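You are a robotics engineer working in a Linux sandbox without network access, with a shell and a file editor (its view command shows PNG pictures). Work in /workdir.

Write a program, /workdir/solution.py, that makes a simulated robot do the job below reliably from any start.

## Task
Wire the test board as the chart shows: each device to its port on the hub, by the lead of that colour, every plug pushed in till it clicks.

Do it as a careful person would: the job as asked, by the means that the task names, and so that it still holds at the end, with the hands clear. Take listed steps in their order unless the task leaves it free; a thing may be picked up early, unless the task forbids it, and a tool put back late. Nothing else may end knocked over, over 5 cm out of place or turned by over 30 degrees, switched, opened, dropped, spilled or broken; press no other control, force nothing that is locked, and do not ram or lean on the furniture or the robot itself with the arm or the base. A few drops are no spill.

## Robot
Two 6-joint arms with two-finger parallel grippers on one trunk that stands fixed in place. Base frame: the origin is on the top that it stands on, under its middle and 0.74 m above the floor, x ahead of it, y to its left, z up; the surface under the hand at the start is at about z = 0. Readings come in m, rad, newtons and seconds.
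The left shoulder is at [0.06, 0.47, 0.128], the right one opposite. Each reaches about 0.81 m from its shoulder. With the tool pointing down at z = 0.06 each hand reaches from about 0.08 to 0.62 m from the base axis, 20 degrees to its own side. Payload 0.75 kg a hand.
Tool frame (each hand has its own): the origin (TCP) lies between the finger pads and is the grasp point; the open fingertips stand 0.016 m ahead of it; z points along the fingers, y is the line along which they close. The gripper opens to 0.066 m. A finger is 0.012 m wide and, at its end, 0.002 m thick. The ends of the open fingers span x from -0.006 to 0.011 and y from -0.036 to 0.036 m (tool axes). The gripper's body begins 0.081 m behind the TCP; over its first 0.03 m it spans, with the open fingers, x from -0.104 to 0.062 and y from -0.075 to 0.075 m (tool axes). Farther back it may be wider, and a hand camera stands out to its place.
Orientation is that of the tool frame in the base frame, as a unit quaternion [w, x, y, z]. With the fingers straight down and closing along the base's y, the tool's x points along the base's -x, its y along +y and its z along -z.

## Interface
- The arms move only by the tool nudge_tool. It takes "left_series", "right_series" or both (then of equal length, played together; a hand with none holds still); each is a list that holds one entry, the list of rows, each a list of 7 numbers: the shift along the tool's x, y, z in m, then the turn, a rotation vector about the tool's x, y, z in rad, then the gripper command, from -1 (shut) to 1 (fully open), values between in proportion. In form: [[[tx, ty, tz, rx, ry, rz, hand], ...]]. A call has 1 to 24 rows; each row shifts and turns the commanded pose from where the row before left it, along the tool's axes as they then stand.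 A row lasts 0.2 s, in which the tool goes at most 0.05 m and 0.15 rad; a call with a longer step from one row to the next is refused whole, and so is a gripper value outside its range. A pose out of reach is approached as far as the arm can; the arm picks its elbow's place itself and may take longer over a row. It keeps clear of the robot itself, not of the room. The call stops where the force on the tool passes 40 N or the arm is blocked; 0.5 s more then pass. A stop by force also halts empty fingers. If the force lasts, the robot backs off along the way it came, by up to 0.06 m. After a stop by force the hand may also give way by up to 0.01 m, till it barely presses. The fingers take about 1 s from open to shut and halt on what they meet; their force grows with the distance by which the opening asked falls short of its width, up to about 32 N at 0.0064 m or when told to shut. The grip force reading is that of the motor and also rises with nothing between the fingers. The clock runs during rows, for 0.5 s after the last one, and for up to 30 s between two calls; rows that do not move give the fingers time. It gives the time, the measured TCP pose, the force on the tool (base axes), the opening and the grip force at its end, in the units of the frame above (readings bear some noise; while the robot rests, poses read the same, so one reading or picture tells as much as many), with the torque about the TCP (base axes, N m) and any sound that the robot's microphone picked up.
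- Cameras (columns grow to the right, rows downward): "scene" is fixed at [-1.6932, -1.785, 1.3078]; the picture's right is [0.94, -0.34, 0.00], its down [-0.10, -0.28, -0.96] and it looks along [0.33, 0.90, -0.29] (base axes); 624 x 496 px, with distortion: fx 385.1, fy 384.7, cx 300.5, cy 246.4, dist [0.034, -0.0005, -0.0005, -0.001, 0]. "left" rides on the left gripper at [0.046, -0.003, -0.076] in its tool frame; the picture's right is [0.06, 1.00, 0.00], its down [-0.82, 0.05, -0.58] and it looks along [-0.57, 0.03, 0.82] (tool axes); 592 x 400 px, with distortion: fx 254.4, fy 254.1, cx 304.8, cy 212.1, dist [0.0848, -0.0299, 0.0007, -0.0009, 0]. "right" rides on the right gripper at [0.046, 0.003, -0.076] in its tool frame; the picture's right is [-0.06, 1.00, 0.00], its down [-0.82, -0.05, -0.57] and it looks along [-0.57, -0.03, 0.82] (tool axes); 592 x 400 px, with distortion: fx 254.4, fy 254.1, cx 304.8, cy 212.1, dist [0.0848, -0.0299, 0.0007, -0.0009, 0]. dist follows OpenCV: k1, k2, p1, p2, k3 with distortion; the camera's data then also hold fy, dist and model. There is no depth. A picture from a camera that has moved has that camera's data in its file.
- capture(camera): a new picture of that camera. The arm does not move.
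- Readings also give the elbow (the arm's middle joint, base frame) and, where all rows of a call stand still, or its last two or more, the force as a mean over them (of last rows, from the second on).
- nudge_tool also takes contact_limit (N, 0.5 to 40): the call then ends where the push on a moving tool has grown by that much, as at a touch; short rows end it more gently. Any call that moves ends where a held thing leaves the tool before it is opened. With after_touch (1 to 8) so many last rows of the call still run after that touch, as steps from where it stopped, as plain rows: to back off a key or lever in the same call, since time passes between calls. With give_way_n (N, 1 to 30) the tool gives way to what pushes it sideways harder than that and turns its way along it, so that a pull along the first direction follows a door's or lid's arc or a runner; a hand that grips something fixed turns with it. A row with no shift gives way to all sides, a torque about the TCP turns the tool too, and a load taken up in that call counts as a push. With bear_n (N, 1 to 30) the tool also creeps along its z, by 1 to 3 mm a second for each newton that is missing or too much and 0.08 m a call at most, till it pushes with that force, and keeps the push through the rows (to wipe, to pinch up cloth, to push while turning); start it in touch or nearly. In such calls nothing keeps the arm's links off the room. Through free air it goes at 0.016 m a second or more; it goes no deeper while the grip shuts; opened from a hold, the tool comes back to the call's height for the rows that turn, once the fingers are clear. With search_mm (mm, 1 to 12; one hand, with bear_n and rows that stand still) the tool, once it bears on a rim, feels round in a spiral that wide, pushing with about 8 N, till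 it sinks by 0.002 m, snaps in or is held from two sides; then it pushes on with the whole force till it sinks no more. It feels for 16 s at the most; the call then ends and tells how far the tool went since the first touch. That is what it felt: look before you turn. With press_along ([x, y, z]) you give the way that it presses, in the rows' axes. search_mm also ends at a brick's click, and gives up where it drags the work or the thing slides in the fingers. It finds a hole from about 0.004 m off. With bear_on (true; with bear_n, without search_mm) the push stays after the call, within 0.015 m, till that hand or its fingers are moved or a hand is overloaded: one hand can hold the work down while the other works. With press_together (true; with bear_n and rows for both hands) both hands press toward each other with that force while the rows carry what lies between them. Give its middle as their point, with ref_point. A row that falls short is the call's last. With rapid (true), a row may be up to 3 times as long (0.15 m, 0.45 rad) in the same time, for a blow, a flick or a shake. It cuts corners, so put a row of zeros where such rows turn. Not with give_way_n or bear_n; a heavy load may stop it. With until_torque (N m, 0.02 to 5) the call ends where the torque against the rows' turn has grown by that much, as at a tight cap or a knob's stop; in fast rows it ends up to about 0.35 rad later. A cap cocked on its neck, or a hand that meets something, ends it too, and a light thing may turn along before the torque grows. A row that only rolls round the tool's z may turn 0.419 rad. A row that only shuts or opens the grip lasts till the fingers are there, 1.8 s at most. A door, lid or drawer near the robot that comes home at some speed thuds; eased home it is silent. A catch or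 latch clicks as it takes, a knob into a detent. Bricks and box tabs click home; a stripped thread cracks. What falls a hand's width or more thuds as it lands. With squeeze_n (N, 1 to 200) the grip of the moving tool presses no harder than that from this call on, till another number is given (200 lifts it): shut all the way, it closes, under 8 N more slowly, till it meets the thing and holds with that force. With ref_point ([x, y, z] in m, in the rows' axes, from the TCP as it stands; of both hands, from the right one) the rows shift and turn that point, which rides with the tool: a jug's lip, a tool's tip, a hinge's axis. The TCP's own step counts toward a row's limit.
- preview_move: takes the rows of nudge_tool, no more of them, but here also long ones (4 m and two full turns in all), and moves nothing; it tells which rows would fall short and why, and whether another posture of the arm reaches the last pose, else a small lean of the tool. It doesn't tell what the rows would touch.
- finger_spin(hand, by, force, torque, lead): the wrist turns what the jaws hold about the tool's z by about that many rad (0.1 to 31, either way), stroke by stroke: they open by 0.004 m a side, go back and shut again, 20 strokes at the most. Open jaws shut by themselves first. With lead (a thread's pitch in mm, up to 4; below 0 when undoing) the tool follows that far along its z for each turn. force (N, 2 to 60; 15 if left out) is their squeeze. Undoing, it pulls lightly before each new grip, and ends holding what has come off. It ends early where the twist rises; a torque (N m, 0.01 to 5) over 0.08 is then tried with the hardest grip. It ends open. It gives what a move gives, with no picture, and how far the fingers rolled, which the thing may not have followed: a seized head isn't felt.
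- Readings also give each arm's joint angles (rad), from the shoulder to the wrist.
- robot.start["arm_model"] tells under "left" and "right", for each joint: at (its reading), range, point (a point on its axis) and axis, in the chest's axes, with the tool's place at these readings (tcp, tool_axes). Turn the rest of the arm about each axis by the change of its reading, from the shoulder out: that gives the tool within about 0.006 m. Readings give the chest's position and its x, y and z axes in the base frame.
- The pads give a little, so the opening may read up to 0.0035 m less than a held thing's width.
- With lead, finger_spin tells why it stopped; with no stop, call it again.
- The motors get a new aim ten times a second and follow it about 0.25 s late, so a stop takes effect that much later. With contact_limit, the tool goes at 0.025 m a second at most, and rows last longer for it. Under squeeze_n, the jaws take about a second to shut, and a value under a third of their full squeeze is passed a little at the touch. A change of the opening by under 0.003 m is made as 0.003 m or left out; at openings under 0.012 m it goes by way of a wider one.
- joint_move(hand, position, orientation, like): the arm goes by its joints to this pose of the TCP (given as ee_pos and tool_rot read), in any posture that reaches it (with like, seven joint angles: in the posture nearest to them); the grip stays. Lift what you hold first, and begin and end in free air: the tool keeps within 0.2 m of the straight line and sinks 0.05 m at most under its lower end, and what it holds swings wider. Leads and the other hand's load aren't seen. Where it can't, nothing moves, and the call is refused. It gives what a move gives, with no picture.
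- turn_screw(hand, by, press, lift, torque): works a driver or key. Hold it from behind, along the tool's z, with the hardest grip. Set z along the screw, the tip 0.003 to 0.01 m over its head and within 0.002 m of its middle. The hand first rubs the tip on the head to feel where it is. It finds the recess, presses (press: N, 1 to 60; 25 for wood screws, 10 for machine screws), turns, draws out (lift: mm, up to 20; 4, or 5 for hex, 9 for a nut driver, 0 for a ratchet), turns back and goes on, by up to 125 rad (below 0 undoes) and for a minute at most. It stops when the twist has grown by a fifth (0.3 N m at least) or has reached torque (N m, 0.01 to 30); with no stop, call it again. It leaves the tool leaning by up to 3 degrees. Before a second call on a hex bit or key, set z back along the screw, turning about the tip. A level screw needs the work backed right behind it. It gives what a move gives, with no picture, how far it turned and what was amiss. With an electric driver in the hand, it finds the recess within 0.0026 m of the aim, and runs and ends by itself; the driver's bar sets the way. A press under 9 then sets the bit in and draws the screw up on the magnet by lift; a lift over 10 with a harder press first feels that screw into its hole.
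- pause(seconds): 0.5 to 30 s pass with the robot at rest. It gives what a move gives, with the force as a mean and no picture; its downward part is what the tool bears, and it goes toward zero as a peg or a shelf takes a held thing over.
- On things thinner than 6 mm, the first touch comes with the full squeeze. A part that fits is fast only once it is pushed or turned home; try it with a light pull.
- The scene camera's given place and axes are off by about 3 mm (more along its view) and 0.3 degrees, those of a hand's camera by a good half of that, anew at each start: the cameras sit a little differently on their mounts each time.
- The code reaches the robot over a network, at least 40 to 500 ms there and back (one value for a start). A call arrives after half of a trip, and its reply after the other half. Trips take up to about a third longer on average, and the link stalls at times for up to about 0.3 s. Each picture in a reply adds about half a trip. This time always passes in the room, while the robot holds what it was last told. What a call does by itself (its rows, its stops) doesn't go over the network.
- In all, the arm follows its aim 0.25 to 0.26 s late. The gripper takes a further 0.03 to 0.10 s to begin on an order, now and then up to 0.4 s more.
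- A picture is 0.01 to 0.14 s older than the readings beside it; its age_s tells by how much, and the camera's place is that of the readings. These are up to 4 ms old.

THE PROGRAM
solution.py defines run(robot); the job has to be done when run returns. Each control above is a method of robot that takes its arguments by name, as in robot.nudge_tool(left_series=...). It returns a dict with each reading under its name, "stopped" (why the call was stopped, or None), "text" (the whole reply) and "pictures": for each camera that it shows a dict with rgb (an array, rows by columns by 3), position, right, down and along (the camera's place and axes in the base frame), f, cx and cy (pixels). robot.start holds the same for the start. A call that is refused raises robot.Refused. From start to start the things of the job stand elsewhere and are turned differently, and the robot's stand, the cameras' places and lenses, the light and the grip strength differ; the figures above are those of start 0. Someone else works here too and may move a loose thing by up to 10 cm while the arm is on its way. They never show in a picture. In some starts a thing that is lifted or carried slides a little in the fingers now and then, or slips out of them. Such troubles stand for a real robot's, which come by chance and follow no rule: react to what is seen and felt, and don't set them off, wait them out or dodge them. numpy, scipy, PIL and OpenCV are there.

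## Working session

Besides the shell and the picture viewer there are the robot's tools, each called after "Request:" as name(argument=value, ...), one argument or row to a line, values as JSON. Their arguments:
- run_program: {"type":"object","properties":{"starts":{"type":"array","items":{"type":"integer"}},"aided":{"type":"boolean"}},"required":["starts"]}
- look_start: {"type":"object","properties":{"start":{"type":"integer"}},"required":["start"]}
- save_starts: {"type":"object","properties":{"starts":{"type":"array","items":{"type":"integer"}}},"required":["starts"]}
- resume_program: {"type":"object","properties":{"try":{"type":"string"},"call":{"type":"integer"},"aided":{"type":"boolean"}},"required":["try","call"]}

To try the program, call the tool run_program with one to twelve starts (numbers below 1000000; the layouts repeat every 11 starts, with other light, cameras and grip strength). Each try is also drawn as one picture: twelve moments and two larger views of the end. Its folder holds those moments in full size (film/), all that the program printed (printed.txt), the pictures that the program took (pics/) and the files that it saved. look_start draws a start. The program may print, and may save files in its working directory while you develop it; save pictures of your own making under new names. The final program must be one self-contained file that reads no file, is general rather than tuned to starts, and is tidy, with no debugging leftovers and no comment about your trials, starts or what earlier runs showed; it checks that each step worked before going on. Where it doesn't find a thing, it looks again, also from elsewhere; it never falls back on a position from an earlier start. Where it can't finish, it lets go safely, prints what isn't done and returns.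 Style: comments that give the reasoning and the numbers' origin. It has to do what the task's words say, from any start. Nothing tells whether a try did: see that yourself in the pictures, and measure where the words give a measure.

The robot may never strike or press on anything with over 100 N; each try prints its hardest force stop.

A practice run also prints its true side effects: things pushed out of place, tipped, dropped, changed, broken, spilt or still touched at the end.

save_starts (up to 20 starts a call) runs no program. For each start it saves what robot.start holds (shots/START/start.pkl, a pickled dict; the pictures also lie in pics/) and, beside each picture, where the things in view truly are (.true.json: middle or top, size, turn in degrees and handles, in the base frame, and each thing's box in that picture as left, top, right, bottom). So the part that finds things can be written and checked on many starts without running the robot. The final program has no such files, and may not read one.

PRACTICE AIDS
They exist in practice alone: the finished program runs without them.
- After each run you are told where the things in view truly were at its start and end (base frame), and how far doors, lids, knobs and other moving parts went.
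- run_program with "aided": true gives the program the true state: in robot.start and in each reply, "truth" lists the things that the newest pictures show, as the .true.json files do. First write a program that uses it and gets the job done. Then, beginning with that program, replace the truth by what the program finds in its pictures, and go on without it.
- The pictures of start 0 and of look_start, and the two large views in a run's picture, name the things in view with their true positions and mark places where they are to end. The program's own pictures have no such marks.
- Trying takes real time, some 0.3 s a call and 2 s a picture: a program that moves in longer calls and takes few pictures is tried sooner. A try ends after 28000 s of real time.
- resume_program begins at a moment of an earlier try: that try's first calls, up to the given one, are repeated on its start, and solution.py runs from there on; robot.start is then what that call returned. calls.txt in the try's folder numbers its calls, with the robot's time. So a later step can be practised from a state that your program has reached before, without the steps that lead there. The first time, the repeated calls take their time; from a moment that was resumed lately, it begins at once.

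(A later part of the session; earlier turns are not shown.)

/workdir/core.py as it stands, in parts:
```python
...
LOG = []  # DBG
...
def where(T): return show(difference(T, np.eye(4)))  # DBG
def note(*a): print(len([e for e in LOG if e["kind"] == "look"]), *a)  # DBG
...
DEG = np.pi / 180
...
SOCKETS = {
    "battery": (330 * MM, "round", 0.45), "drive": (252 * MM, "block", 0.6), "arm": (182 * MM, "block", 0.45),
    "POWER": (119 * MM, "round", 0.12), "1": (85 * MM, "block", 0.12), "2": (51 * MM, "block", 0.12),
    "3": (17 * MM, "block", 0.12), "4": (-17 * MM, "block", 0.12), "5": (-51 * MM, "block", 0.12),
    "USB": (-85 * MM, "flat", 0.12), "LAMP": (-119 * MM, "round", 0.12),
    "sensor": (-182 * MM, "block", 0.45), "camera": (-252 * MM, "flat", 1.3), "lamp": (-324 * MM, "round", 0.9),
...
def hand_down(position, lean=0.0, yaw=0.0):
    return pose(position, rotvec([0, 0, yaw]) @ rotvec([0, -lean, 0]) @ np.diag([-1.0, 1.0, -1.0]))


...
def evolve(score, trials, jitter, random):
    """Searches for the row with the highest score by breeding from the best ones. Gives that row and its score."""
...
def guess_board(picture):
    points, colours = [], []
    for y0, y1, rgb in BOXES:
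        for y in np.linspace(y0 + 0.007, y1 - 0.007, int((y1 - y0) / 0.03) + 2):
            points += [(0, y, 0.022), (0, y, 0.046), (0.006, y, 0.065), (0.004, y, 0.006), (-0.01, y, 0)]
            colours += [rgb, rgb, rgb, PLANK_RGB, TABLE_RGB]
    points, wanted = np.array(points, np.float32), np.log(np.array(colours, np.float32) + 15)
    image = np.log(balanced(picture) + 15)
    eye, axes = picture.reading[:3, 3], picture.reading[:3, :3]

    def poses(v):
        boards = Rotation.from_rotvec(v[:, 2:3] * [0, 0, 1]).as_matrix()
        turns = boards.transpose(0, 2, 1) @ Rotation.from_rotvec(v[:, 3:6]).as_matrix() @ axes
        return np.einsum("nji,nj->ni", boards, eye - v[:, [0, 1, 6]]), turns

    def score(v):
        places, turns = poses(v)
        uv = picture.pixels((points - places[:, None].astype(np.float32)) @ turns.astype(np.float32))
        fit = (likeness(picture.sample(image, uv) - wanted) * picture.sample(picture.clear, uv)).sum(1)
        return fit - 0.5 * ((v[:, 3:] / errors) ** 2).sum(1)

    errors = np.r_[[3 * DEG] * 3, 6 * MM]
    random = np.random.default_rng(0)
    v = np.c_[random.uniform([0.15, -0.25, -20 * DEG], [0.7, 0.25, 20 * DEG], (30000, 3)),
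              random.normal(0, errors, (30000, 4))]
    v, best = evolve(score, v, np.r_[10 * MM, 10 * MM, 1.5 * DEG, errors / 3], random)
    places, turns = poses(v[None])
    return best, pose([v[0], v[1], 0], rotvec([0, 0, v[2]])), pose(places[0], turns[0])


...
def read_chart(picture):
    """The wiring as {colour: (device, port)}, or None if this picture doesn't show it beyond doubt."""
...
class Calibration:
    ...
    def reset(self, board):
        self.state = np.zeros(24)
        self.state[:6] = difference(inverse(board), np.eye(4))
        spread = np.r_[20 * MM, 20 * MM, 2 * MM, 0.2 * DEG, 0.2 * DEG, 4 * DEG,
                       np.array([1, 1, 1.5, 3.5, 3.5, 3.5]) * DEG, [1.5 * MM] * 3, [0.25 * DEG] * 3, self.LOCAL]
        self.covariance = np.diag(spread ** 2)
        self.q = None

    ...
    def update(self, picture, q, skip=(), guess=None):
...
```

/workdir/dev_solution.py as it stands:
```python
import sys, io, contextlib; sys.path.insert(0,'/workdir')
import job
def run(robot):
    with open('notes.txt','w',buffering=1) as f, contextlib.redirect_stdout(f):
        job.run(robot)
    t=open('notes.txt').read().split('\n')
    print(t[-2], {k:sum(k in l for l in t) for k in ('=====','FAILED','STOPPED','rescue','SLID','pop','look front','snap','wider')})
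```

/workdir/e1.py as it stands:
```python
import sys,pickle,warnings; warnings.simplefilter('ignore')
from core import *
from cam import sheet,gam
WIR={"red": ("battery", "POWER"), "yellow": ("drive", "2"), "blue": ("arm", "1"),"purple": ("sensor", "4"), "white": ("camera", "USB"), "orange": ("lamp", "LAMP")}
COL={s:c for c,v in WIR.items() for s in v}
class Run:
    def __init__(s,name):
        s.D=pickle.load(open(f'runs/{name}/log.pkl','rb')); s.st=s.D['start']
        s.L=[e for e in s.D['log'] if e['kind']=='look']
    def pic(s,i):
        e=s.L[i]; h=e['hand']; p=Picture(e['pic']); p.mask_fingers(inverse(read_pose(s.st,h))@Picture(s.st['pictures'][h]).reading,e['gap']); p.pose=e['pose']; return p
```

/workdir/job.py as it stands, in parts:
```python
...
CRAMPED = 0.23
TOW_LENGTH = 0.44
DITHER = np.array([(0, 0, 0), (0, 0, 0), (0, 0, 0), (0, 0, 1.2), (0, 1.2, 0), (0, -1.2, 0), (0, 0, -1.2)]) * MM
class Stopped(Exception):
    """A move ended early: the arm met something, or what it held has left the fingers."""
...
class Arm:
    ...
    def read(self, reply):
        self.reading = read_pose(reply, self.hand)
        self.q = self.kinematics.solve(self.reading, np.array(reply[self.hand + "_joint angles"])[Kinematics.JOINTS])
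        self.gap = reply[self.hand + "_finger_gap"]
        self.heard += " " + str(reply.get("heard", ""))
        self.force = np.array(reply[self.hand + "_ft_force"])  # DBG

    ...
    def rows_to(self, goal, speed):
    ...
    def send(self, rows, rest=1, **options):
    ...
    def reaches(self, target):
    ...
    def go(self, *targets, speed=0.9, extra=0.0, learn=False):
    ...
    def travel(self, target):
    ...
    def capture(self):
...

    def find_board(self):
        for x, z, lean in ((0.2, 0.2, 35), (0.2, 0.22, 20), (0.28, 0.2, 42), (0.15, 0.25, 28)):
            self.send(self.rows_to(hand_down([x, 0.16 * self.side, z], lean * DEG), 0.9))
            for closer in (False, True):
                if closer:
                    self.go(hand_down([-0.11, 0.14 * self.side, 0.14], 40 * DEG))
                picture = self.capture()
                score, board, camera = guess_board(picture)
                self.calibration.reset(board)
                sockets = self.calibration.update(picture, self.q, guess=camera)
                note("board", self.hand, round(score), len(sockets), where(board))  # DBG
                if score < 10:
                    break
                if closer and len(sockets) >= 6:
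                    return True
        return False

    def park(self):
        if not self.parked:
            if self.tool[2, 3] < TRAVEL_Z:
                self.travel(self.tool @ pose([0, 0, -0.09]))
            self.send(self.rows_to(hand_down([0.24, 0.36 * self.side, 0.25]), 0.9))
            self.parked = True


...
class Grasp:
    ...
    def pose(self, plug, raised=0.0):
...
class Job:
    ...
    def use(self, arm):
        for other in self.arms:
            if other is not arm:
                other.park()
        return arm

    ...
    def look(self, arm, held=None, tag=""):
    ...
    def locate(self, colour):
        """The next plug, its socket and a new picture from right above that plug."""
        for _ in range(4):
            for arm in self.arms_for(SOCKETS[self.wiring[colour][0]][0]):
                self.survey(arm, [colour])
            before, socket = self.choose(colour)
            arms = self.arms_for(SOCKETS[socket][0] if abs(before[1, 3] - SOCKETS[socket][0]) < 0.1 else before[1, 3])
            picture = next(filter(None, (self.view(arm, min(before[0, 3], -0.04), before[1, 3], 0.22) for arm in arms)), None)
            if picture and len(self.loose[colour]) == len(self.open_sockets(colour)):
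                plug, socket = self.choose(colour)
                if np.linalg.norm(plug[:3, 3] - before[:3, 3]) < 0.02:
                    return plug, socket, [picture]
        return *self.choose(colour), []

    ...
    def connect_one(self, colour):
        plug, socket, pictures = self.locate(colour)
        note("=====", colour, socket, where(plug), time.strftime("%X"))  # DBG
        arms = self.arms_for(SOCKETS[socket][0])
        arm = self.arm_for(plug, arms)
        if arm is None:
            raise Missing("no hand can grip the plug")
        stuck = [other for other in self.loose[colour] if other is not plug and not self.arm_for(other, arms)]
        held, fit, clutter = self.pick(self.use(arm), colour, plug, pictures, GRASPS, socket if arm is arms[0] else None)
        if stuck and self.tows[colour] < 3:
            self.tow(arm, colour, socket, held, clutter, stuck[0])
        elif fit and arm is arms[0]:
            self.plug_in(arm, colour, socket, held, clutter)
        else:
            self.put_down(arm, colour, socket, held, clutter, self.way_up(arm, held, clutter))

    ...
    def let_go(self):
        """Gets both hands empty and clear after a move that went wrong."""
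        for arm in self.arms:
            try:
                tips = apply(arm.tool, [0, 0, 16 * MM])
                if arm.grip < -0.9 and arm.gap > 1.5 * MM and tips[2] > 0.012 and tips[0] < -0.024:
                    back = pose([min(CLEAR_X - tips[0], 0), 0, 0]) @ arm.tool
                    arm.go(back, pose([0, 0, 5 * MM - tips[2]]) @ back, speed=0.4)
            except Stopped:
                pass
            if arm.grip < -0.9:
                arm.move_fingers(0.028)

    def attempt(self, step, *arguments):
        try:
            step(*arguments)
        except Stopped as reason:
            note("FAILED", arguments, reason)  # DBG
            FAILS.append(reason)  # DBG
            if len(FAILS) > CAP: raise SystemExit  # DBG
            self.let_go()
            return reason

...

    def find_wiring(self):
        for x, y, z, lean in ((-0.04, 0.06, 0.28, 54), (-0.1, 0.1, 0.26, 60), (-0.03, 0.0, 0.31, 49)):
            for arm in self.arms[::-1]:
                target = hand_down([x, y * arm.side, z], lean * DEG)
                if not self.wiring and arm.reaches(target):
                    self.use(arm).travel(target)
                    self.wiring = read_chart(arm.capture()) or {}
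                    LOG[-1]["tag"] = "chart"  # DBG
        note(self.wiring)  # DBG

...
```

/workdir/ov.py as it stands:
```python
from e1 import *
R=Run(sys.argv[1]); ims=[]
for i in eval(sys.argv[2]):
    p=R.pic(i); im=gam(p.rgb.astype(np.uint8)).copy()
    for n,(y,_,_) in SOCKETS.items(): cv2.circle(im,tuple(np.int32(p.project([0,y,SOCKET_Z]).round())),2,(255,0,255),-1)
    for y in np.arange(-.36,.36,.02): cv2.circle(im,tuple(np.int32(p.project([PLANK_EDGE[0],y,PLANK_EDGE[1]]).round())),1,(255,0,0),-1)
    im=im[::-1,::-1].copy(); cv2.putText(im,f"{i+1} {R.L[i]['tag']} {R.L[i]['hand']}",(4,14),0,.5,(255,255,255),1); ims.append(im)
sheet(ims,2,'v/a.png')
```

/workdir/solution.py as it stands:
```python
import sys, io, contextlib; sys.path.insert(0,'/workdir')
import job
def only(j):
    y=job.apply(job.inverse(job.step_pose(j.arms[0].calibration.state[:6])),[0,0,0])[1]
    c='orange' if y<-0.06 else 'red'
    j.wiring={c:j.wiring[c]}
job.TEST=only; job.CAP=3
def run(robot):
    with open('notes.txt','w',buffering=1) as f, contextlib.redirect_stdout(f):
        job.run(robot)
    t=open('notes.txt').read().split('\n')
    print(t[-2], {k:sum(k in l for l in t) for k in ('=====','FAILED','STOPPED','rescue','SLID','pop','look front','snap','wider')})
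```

Request:
run_program(
  starts=[1,3,12,14],
  aided=true,
)

```text
start 1: the program ran to its end; ended at 310 s after 303 calls; force stops 0; side effects: none; picture: runs/020_start1/film.png
truly, at the start (base frame, m): blue plug middle [0.204, 0.149, 0.007], turned -119.0 degrees; purple lead middle [0.123, -0.039, 0.003]; purple plug middle [0.223, -0.017, 0.007], turned -95.0 degrees; purple plug middle [0.218, -0.079, 0.007], turned -95.0 degrees; white lead middle [0.052, -0.21, 0.003]; white plug middle [0.15, -0.184, 0.007], turned -93.0 degrees; white plug middle [0.147, -0.246, 0.007], turned -93.0 degrees; wiring chart middle [0.515, -0.134, 0.133], turned -91.0 degrees
truly, at the end (base frame, m): red lead middle [0.201, 0.225, 0.024]; red plug middle [0.281, 0.33, 0.04], turned -89.0 degrees; yellow plug middle [0.135, 0.151, 0.007], turned -102.0 degrees; blue plug middle [0.171, 0.099, 0.007], turned -126.0 degrees; purple lead middle [0.123, -0.039, 0.003]; purple plug middle [0.218, -0.079, 0.007], turned -95.0 degrees; white lead middle [0.052, -0.21, 0.003]; white plug middle [0.15, -0.184, 0.007], turned -93.0 degrees; white plug middle [0.147, -0.246, 0.007], turned -93.0 degrees; orange lead middle [0.176, -0.257, 0.003]; orange plug middle [0.214, -0.158, 0.007], turned -69.0 degrees; orange plug middle [0.236, -0.216, 0.007], turned -69.0 degrees; wiring chart middle [0.515, -0.134, 0.133], turned -91.0 degrees
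not done: [] [] {'=====': 6, 'FAILED': 1, 'STOPPED': 0, 'rescue': 6, 'SLID': 0, 'pop': 0, 'look front': 2, 'snap': 2, 'wider': 1}

start 3: the program ran to its end; ended at 306 s after 160 calls; force stops 0; side effects: none; picture: runs/020_start3/film.png
truly, at the start (base frame, m): red lead middle [0.042, 0.211, 0.003]; yellow lead middle [0.13, 0.079, 0.003]; yellow plug middle [0.219, 0.131, 0.007], turned -77.0 degrees; yellow plug middle [0.233, 0.071, 0.007], turned -77.0 degrees; blue lead middle [0.121, -0.021, 0.003]; blue plug middle [0.215, 0.02, 0.007], turned -83.0 degrees; blue plug middle [0.223, -0.041, 0.007], turned -83.0 degrees; purple lead middle [0.125, -0.117, 0.003]; purple plug middle [0.228, -0.123, 0.007], turned -111.0 degrees; white plug middle [0.231, -0.282, 0.007], turned -93.0 degrees; white plug middle [0.228, -0.344, 0.007], turned -93.0 degrees; orange lead middle [-0.026, -0.318, 0.003]; orange plug middle [0.072, -0.29, 0.007], turned -92.0 degrees; wiring chart middle [0.522, -0.162, 0.133], turned -89.0 degrees
truly, at the end (base frame, m): red lead middle [0.042, 0.211, 0.003]; yellow lead middle [0.13, 0.079, 0.003]; yellow plug middle [0.219, 0.131, 0.007], turned -77.0 degrees; yellow plug middle [0.233, 0.071, 0.007], turned -77.0 degrees; blue lead middle [0.121, -0.021, 0.003]; blue plug middle [0.215, 0.02, 0.007], turned -83.0 degrees; blue plug middle [0.223, -0.041, 0.007], turned -83.0 degrees; purple lead middle [0.124, -0.125, 0.003]; purple plug middle [0.228, -0.123, 0.007], turned -111.0 degrees; purple plug middle [0.208, -0.185, 0.007], turned -102.0 degrees; white lead middle [0.137, -0.308, 0.003]; white plug middle [0.231, -0.282, 0.007], turned -93.0 degrees; white plug middle [0.228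, -0.344, 0.007], turned -93.0 degrees; orange lead middle [0.2, -0.321, 0.024]; orange plug middle [0.281, -0.219, 0.04], turned -90.0 degrees; orange plug middle [0.281, -0.424, 0.041], turned -91.0 degrees
not done: [] [] {'=====': 3, 'FAILED': 0, 'STOPPED': 0, 'rescue': 1, 'SLID': 0, 'pop': 0, 'look front': 2, 'snap': 2, 'wider': 0}

start 12: the program crashed; ended at 18 s after 6 calls; force stops 0; side effects: none; picture: runs/020_start12/film.png
truly, at the start (base frame, m): red lead middle [0.053, 0.274, 0.003]; yellow plug middle [0.127, 0.2, 0.007], turned -84.0 degrees; yellow plug middle [0.133, 0.139, 0.007], turned -84.0 degrees; blue plug middle [0.204, 0.149, 0.007], turned -119.0 degrees; blue plug middle [0.175, 0.094, 0.007], turned -119.0 degrees; purple lead middle [0.123, -0.039, 0.003]; purple plug middle [0.223, -0.017, 0.007], turned -95.0 degrees; purple plug middle [0.218, -0.079, 0.007], turned -95.0 degrees; white lead middle [0.052, -0.21, 0.003]; orange plug middle [0.214, -0.158, 0.007], turned -69.0 degrees; orange plug middle [0.236, -0.216, 0.007], turned -69.0 degrees; wiring chart middle [0.515, -0.134, 0.133], turned -91.0 degrees
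truly, at the end (base frame, m): red lead middle [0.053, 0.274, 0.003]; yellow plug middle [0.127, 0.2, 0.007], turned -84.0 degrees; yellow plug middle [0.133, 0.139, 0.007], turned -84.0 degrees; blue plug middle [0.204, 0.149, 0.007], turned -119.0 degrees; blue plug middle [0.175, 0.094, 0.007], turned -119.0 degrees; purple lead middle [0.123, -0.039, 0.003]; purple plug middle [0.218, -0.079, 0.007], turned -95.0 degrees; white lead middle [0.052, -0.21, 0.003]; orange lead middle [0.176, -0.257, 0.003]; orange plug middle [0.214, -0.158, 0.007], turned -69.0 degrees; orange plug middle [0.236, -0.216, 0.007], turned -69.0 degrees; wiring chart middle [0.515, -0.134, 0.133], turned -91.0 degrees
Traceback (most recent call last):
  File "solution.py", line 10, in run
    job.run(robot)
    ~~~~~~~^^^^^^^
  File "/workdir/job.py", line 651, in run
    job.run()
    ~~~~~~~^^
  File "/workdir/job.py", line 620, in run
    if not self.use(arm).find_board():
           ~~~~~~~~~~~~~~~~~~~~~~~~^^
  File "/workdir/job.py", line 156, in find_board
    self.send(self.rows_to(hand_down([x, 0.16 * self.side, z], lean * DEG), 0.9))
    ~~~~~~~~~^^^^^^^^^^^^^^^^^^^^^^^^^^^^^^^^^^^^^^^^^^^^^^^^^^^^^^^^^^^^^^^^^^^^
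  File "/workdir/job.py", line 70, in send
    raise Stopped(reply["stopped"] or "the arm can't get there")
job.Stopped: the arm can't get there

start 14: the program ran to its end; ended at 254 s after 158 calls; force stops 0; side effects: none; picture: runs/020_start14/film.png
truly, at the start (base frame, m): red lead middle [0.042, 0.211, 0.003]; red plug middle [0.137, 0.247, 0.007], turned -87.0 degrees; red plug middle [0.14, 0.185, 0.007], turned -87.0 degrees; yellow lead middle [0.13, 0.079, 0.003]; yellow plug middle [0.219, 0.131, 0.007], turned -77.0 degrees; yellow plug middle [0.233, 0.071, 0.007], turned -77.0 degrees; blue lead middle [0.121, -0.021, 0.003]; blue plug middle [0.215, 0.02, 0.007], turned -83.0 degrees; blue plug middle [0.223, -0.041, 0.007], turned -83.0 degrees; purple lead middle [0.125, -0.117, 0.003]; purple plug middle [0.228, -0.123, 0.007], turned -111.0 degrees; purple plug middle [0.206, -0.181, 0.007], turned -111.0 degrees; white lead middle [0.137, -0.307, 0.003]; white plug middle [0.231, -0.282, 0.007], turned -93.0 degrees; white plug middle [0.228, -0.344, 0.007], turned -93.0 degrees; orange lead middle [-0.026, -0.318, 0.003]
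truly, at the end (base frame, m): red lead middle [0.042, 0.211, 0.003]; red plug middle [0.137, 0.247, 0.007], turned -87.0 degrees; red plug middle [0.14, 0.185, 0.007], turned -87.0 degrees; yellow lead middle [0.13, 0.079, 0.003]; yellow plug middle [0.219, 0.131, 0.007], turned -77.0 degrees; yellow plug middle [0.233, 0.071, 0.007], turned -77.0 degrees; blue lead middle [0.121, -0.021, 0.003]; blue plug middle [0.215, 0.02, 0.007], turned -83.0 degrees; blue plug middle [0.223, -0.041, 0.007], turned -83.0 degrees; purple lead middle [0.125, -0.117, 0.003]; purple plug middle [0.228, -0.123, 0.007], turned -111.0 degrees; purple plug middle [0.206, -0.181, 0.007], turned -111.0 degrees; white lead middle [0.137, -0.311, 0.003]; white plug middle [0.231, -0.282, 0.007], turned -91.0 degrees; white plug middle [0.228, -0.344, 0.007], turned -93.0 degrees; orange lead middle [0.202, -0.318, 0.025]
not done: [] [] {'=====': 3, 'FAILED': 0, 'STOPPED': 0, 'rescue': 1, 'SLID': 0, 'pop': 0, 'look front': 2, 'snap': 2, 'wider': 0}
```

```bash
cd /workdir && grep -v -E "push|settled|eased|HEARD|chart|  \[" runs/020_start1/notes.txt | sed 's/  */ /g' | cut -c1-170 | tail -n +8; echo; grep -E "=====|plan|tow|grip|put down|seen" runs/020_start3/notes.txt | sed 's/  */ /g' | cut -c1-170; python3 - <<'E'
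from e1 import *
R=Run('020_start12'); e=R.D['log'][-1]; print(e['reply']['text'][:900]); print([l for l in e['reply']['text'].split('\n') if 'reach' in l]); print(R.st['right_ee_pos'],R.st['left_ee_pos'],where(e['command']))
print([ (l['reply']['left_ee_pos'],l['reply']['right_ee_pos']) for l in R.D['log'] if l['kind']=='move'])
E
```

```text
9 {'red': ('battery', 'POWER'), 'orange': ('lamp', 'LAMP'), 'yellow': ('drive', '2'), 'blue': ('arm', '1'), 'purple': ('sensor', '4'), 'white': ('camera', 'USB')}
12 seen red [-165.9 341.3 6.7 -0.2 24.3] 1.00 [-140.4 284.6 6.7 -0.4 23.5] 1.00
13 seen red [-166. 341.8 6.7 -0.2 24.6] 1.00 [-140.3 285.1 6.7 0.4 24.4] 1.00
13 ===== red POWER [-140.3 285.1 6.7 0.4 -0.3 24.4] 06:57:14
13 plan left [12. -1. 0. 28. 0.] clutter 0.0 plain 0.0 bend 1.86
14 again [-0.1 0.4 -0.1 -0. 0.2 0.1] 1.0
14 plan left [12. -1. 0. 28. 0.] clutter 0.0 plain 0.0 bend 1.86
14 grip 0.0139 [ 2.8 -0.6 12.9 0.5 -167.8 0.6]
14 back 0 [0.0, 0.0, 0.0, 0.0, 0.0]
14 tow [-166. 341.8 6.7 -0.2 -0.2 24.6] [array([-100. , -98.2, 110. , -0.1, -0.1, -60. ])]
15 put down [-170. 81.8 7. ] 0.49
18 seen red [-184.2 202.3 7.1 -0.5 34.7] 0.99 [-169.1 81.1 6.7 0.3 2. ] 0.99
19 seen red [-184.2 202.7 7. -0.2 33.3] 0.95 [-169.1 81.3 6.4 -0.5 1. ] 1.00
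19 ===== red battery [-184.2 202.7 7. -0.2 0.1 33.3] 06:59:46
19 plan rescue left [ 16. 5. 0. 24. -12.] clutter 0.13 plain 0.54 bend 2.52
20 again [-0. 0.3 -0.4 0. 0.9 -0.6] 0.96
20 plan rescue left [-20. 2. 0. 21. 0.] clutter 0.1 plain 0.45 bend 2.15
20 FAILED ('red',) the fingers did not get down beside the plug
21 seen red [-183. 198.1 7. -0.3 29.5] 0.95 [-169.3 81.5 6.6 -0.3 1.1] 1.00
21 ===== red battery [-183. 198.1 7. -0.3 0.1 29.5] 07:00:14
21 plan rescue left [ 16. 5. 0. 24. -12.] clutter 0.15 plain 0.57 bend 2.52
22 again [-0. 0.1 -0.4 0.1 1.1 -0.7] 0.77
22 plan rescue left [ 12. -32. -25. 38. 0.] clutter 0.07 plain 0.56 bend 2.48
22 grip 0.0033 [ -26.9 14.6 19.2 -36.2 -163.3 4.1]
22 back 0 [0.11, 0.41, 0.52, 0.3, 0.07]
22 put down [-190. 218.1 7. ] 0.31
23 seen red [-187.7 213.2 7. -0.7 -3.6] 0.99 [-173. 91.5 6.7 0.2 -31.4] 1.00
23 ===== red battery [-187.7 213.2 7. -0.7 -0.1 -3.6] 07:00:56
23 plan left [12. 2. 0. 21. 0.] clutter 0.07 plain 0.14 bend 2.48
24 again [ 0.2 -0. -0.2 -2.2 0.6 -1. ] 1.0
24 plan left [12. 2. 0. 21. 0.] clutter 0.05 plain 0.13 bend 2.48
24 grip 0.0139 [ 4.4 0.3 14.1 -0.8 -167.7 -4.1]
24 back 0 [0.0, 0.02, 0.13, 0.26, 0.29]
25 look front ['battery'] [ 0.1 -0.2 0.2 0. -0. -0. ]
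25 held [-1.5 -0.1 0.8 -0.2 0.5 0.1] 0.99 [-1.7 -0. 1.2 -0.3 0.9 0.1] 0.99 
26 seen red [-172.2 99.9 6.9 1.2 -73.4] 0.98
26 ===== red POWER [-172.2 99.9 6.9 1.2 0.7 -73.4] 07:02:01
26 plan rescue left [-20. 2. 0. 21. 0.] clutter 0.02 plain 0.82 bend 1.58
27 wider ({}, 0)
27 again [-0.6 -0.1 0.2 0.1 0. 0.6] 1.0
27 plan rescue left [-8. 2. 0. 21. 0.] clutter 0.0 plain 0.59 bend 1.69
27 grip 0.0139 [ 4. -0.3 13.1 -0.2 173.2 -0.8]
27 back 0 [0.04, 0.29, 0.65, 0.89, 0.99]
27 put down [-110. 199.9 7. ] 0.63
28 seen red [-106.2 199.9 6.9 0.8 -43.2] 1.00
28 ===== red POWER [-106.2 199.9 6.9 0.8 -0.3 -43.2] 07:02:41
28 plan left [20. -1. 0. 28. 0.] clutter 0.0 plain 0.0 bend 1.92
29 again [ 0.1 -0.3 -0.3 0.6 0.5 0. ] 1.0
29 plan left [20. -1. 0. 28. 0.] clutter 0.0 plain 0.0 bend 1.92
29 grip 0.0139 [ 2.7 -1.8 14.1 1. -159. 0.9]
29 back 0 [0.0, 0.0, 0.0, 0.0, 0.0]
30 look front ['POWER'] [ 0.1 -0.2 0.1 0. -0. -0. ]
30 held [-0.7 -0.1 0. -0.6 -0.3 -0.1] 1.0 [-0.8 -0.1 0.4 -0.6 -1.1 -0. ] 1.0 
31 stands POWER [(np.float64(-0.8), np.float64(1.0)), (np.float64(-0.7), np.float64(1.0)), (np.float64(2.0), np.float64(0.51))] 1.0
32 stands battery [(np.float64(-0.7), np.float64(0.99)), (np.float64(-0.8), np.float64(0.99)), (np.float64(0.6), np.float64(0.54))] 1.0
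32 INSPECTED {} open set() unsure set()
not done: [] []

12 seen orange [-225.5 -252.3 6.8 -0. -2.3] 1.00 [-222.9 -190.3 6.7 -0.6 -2.8] 0.97
13 seen orange [-225.3 -252.2 6.5 -0.3 -2.9] 1.00 [-222.7 -190.2 6.7 0.3 -2.1] 0.98
13 ===== orange LAMP [-222.7 -190.2 6.7 0.3 -0.2 -2.1] 06:56:43
13 plan rescue right [ 12. -9. -25. 38. 0.] clutter 0.0 plain 0.13 bend 2.17
14 plan right [ 4. -5. 0. 28. 0.] clutter 0.01 plain 0.02 bend 2.1
14 grip 0.0137 [ -2.9 -0.6 14.6 0. -175.6 -0.1]
14 tow [-225.3 -252.2 6.5 -0.3 0.2 -2.9] [array([-145.3, 187.8, 110. , 0. , 0.3, 60. ])]
15 put down [-130. -32.2 7. ] 0.27
18 seen orange [-194.6 -108. 6.4 2.9 -39. ] 0.93 [-131.5 -30.7 6.7 0.1 -13.6] 0.97
19 seen orange [-194.8 -108.1 6.4 1.2 -39.8] 0.93
19 ===== orange lamp [-194.8 -108.1 6.4 1.2 -0.5 -39.8] 06:59:38
19 plan right [12. -1. 0. 28. 0.] clutter 0.0 plain 0.0 bend 2.57
20 plan right [12. -1. 0. 28. 0.] clutter 0.0 plain 0.0 bend 2.57
20 grip 0.014 [ 1.5 -0.4 13.4 0.1 -167.7 1.3]
22 seen orange [-127.4 -56.2 6.4 -3.2 83.9] 0.89
23 seen orange [-127.6 -55.7 6.3 -4. 83.6] 0.92
23 ===== orange LAMP [-127.6 -55.7 6.3 -4. -3.3 83.6] 07:01:07
23 plan right [ 4. 2. 0. 28. 0.] clutter 0.03 plain 0.48 bend 2.09
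24 plan right [12. -1. 0. 28. 0.] clutter 0.0 plain 0.0 bend 2.17
24 grip 0.0137 [ 1. 1.1 11.9 -2.7 -162.1 -19.6]
time: 18.1
left_ee_pos: [0.3938, -0.0623, 0.1243]
left_tool_rot: [0.299, -0.008, 0.954, 0.014]
left_ft_force: [-3.1, 10.4, -0.1]
left_ft_torque: [-0.07, 0.0, 0.07]
left_finger_gap: 0.0659
left_grasp_force: 0.1
left_joint angles: [1.183, 1.023, 0.0, 0.365, -0.571, 1.538, 1.155]
left_elbow: [0.1681, 0.2039, 0.234]
left hand out of reach, approached as far as the arm can: row 2 (row 2: joint 3 at its end (1 is at the shoulder); short by 0.015 m and 0.017 rad)
right_ee_pos: [0.2384, -0.3604, 0.2485]
right_tool_rot: [0.0, 0.001, 1.0, 0.006]
right_ft_force: [1.5, 1.8, 0.5]
right_ft_torque: [0.03, -0.08, -0.06]
right_finger_gap: 0.0659
right_grasp_force: 0.0
right_joint angles: [0.541, -0.496, 0.0, 1.974, 0.01, 1.66, 0.543]
right_elbow: [-0.0179, -0.5171, 0.4201]
left joints allow a turn about the tool's z of: [4.189, -1.92]
chest position: [-0.0001, -0.0002, 0.1281]
chest axes: [[1.0, 0.0, 0.0
['left hand out of reach, approached as far as the arm can: row 2 (row 2: joint 3 at its end (1 is at the shoulder); short by 0.015 m and 0.017 rad)']
[0.2794, -0.0662, 0.2639] [0.3131, 0.2779, 0.2895] [200. 160. 220.   0. 160.  -0.]
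[([0.3131, 0.2779, 0.2895], [0.2392, -0.3597, 0.2495]), ([0.2017, 0.16, 0.2033], [0.239, -0.3599, 0.2492]), ([0.3947, -0.0654, 0.1195], [0.2385, -0.3602, 0.2486]), ([0.3938, -0.0623, 0.1243], [0.2384, -0.3604, 0.2485])]
```

```bash
cd /workdir && cat runs/020_start12/notes.txt; grep -h "board" runs/0[12]*/notes.txt | awk '{print $1,$4,$5}' | sort | uniq -c | sort -k2,2n -k3,3n | awk '$2==1||$2==5' | head -50 | tr '\n' ';'; python3 ov.py 020_start12 "[0,1]"
```

```text
1    wider ({}, 0)
1 board left 25 0 [ 529.  -202.3    0.     0.     0.     3.5]
1    off [ -8.6  12.6 -15.    0.9   0.9  -0.5] [-4.   6.3  0.1] at [-110.  140.  140.]
2    wider ({}, 0)
2 board left 29 0 [ 478.7 -110.4    0.     0.     0.    -1.3]
2 STOPPED None [-85.9  48.5 122.3]
not done: [] []
      1 1 25 0;      1 1 29 9;      1 1 30 9;      4 1 33 7;      1 1 38 7;      2 1 41 8;      2 1 42 8;      2 1 43 11;      1 1 51 11;      1 1 52 10;      1 1 53 10;      1 5 41 11;      1 5 44 10;      1 5 45 10;      1 5 49 10;      2 5 50 12;      1 5 53 11;
```

View /workdir/v/a.png

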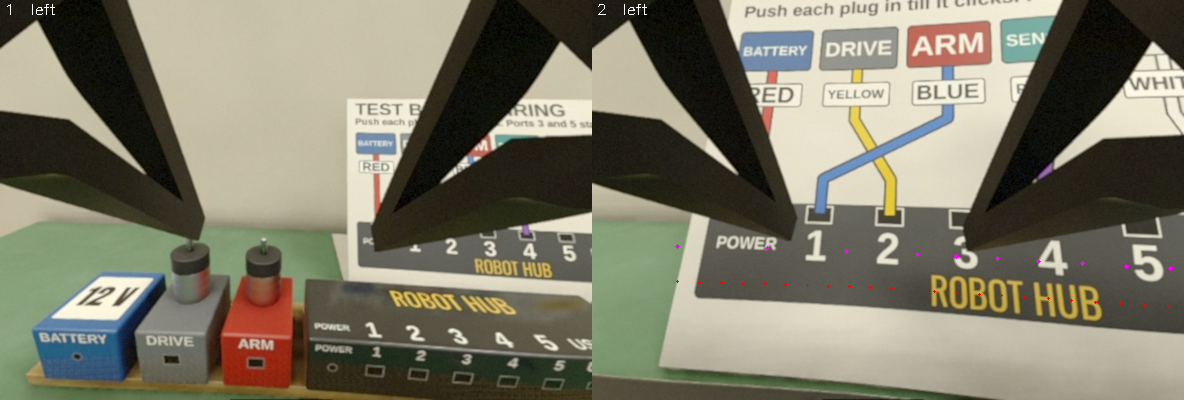

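```bash
cd /workdir && python3 - <<'E'
s=open('job.py').read()
def rep(a,b):
    global s
    assert s.count(a)>=1,a
    s=s.replace(a,b)
a=s.index('    def find_board(self):'); b=s.index('    def park(self):')
s=s[:a]+'''    def sight_board(self):
        """Takes a picture and starts the calibration afresh from it. Gives the number of sockets that bear it out."""
        picture = self.capture()
        board, camera = guess_board(picture)
        self.calibration.reset(board)
        sockets = self.calibration.update(picture, self.q, guess=camera)
        note("board", self.hand, len(sockets), where(board))  # DBG
        return len(sockets)

    def find_board(self):
        for x, y, z, lean in ((0.19, 0.16, 0.2, 28), (0.2, 0.12, 0.22, 16), (0.28, 0.16, 0.2, 38), (0.15, 0.2, 0.25, 26), (0.36, 0.12, 0.22, 30)):
            self.send(self.rows_to(hand_down([x, y * self.side, z], lean * DEG), 0.9))
            if self.sight_board() >= 5:
                self.go(hand_down([-0.11, 0.14 * self.side, 0.14], 40 * DEG))
                if self.sight_board() >= 6:
                    return
        raise Stopped("the board was not found")

'''+s[b:]
a=s.index('    def find_wiring(self):'); b=s.index('        for _ in range(4):\n            waiting = list')
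s=s[:a]+'''    def calibrate(self, arm):
        self.use(arm).find_board()
        for x, y, z, lean, yaw in ((-0.1, 0.08, 0.08, 24, 15), (-0.09, 0.26, 0.1, 28, -15)):
            arm.go(hand_down([x, y * arm.side, z], lean * DEG, yaw * arm.side * DEG))
            self.look(arm, tag="calibrate")

    def find_wiring(self):
        for x, y, z, lean in ((-0.04, 0.06, 0.28, 54), (-0.1, 0.1, 0.26, 60), (-0.03, 0.0, 0.31, 49)):
            for arm in self.arms[::-1]:
                target = hand_down([x, y * arm.side, z], lean * DEG)
                if arm.reaches(target):
                    self.use(arm).travel(target)
                    self.wiring = read_chart(arm.capture()) or {}
                    LOG[-1]["tag"] = "chart"  # DBG
                    if self.wiring:
                        return
        raise Stopped("the chart could not be read")

    def run(self):
        for step in ((self.calibrate, self.arms[0]), (self.calibrate, self.arms[1]), (self.find_wiring,)):
            trouble = self.attempt(*step) and self.attempt(*step)
            if trouble:
                return [f"nothing is wired, as {trouble}"]
        note(self.wiring)  # DBG
        if TEST: TEST(self)  # DBG
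        for arm in self.arms[::-1]:
            self.attempt(self.survey, arm, [c for c in self.wiring if SOCKETS[self.wiring[c][0]][0] * arm.side > 0])
'''+s[b:]
a=s.index('        for arm in self.arms:\n            arm.park()\n\n\ndef run(robot)')
s=s[:a]+'''        return [f"the {colour} lead is not home in socket {socket}" for colour, sockets in self.wiring.items()
                for socket in sockets if socket in self.proud or socket not in self.seated]


def run(robot):
    job = Job(robot)
    try:  # DBG
        undone = job.run()
    except SystemExit:  # DBG
        undone = ["CAPPED"]  # DBG
    finally:  # DBG
        pickle.dump(dict(log=LOG, start=robot.start), open("log.pkl", "wb"))  # DBG
    for arm in job.arms:
        job.attempt(arm.park)
    print("Not done: " + "; ".join(undone) if undone else "All leads are plugged in as the chart shows.")
TEST, FAILS, CAP = None, [], 8  # DBG
'''
rep("TOW_LENGTH = 0.44","TOW_LENGTH = 0.40")
rep("if len(FAILS) > CAP: raise SystemExit","if len(FAILS) == CAP: raise SystemExit")
rep('''        note("=====", colour, socket, where(plug), time.strftime("%X"))  # DBG
''','''        note("=====", colour, socket, where(plug), time.strftime("%X"))  # DBG
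        if len(LOG) > 1100: raise SystemExit  # DBG
''')
open('job.py','w').write(s)
s=open('core.py').read()
rep("    v, best = evolve(score, v, np.r_[10","    v, _ = evolve(score, v, np.r_[10")
rep("    return best, pose([v[0], v[1], 0]","    return pose([v[0], v[1], 0]")
open('core.py','w').write(s)
E
cp dev_solution.py solution.py; python3 -c "import job"; python3 -c "
from e1 import *
print(len(Run('014_start0').D['log']))"
```

```text
345
```

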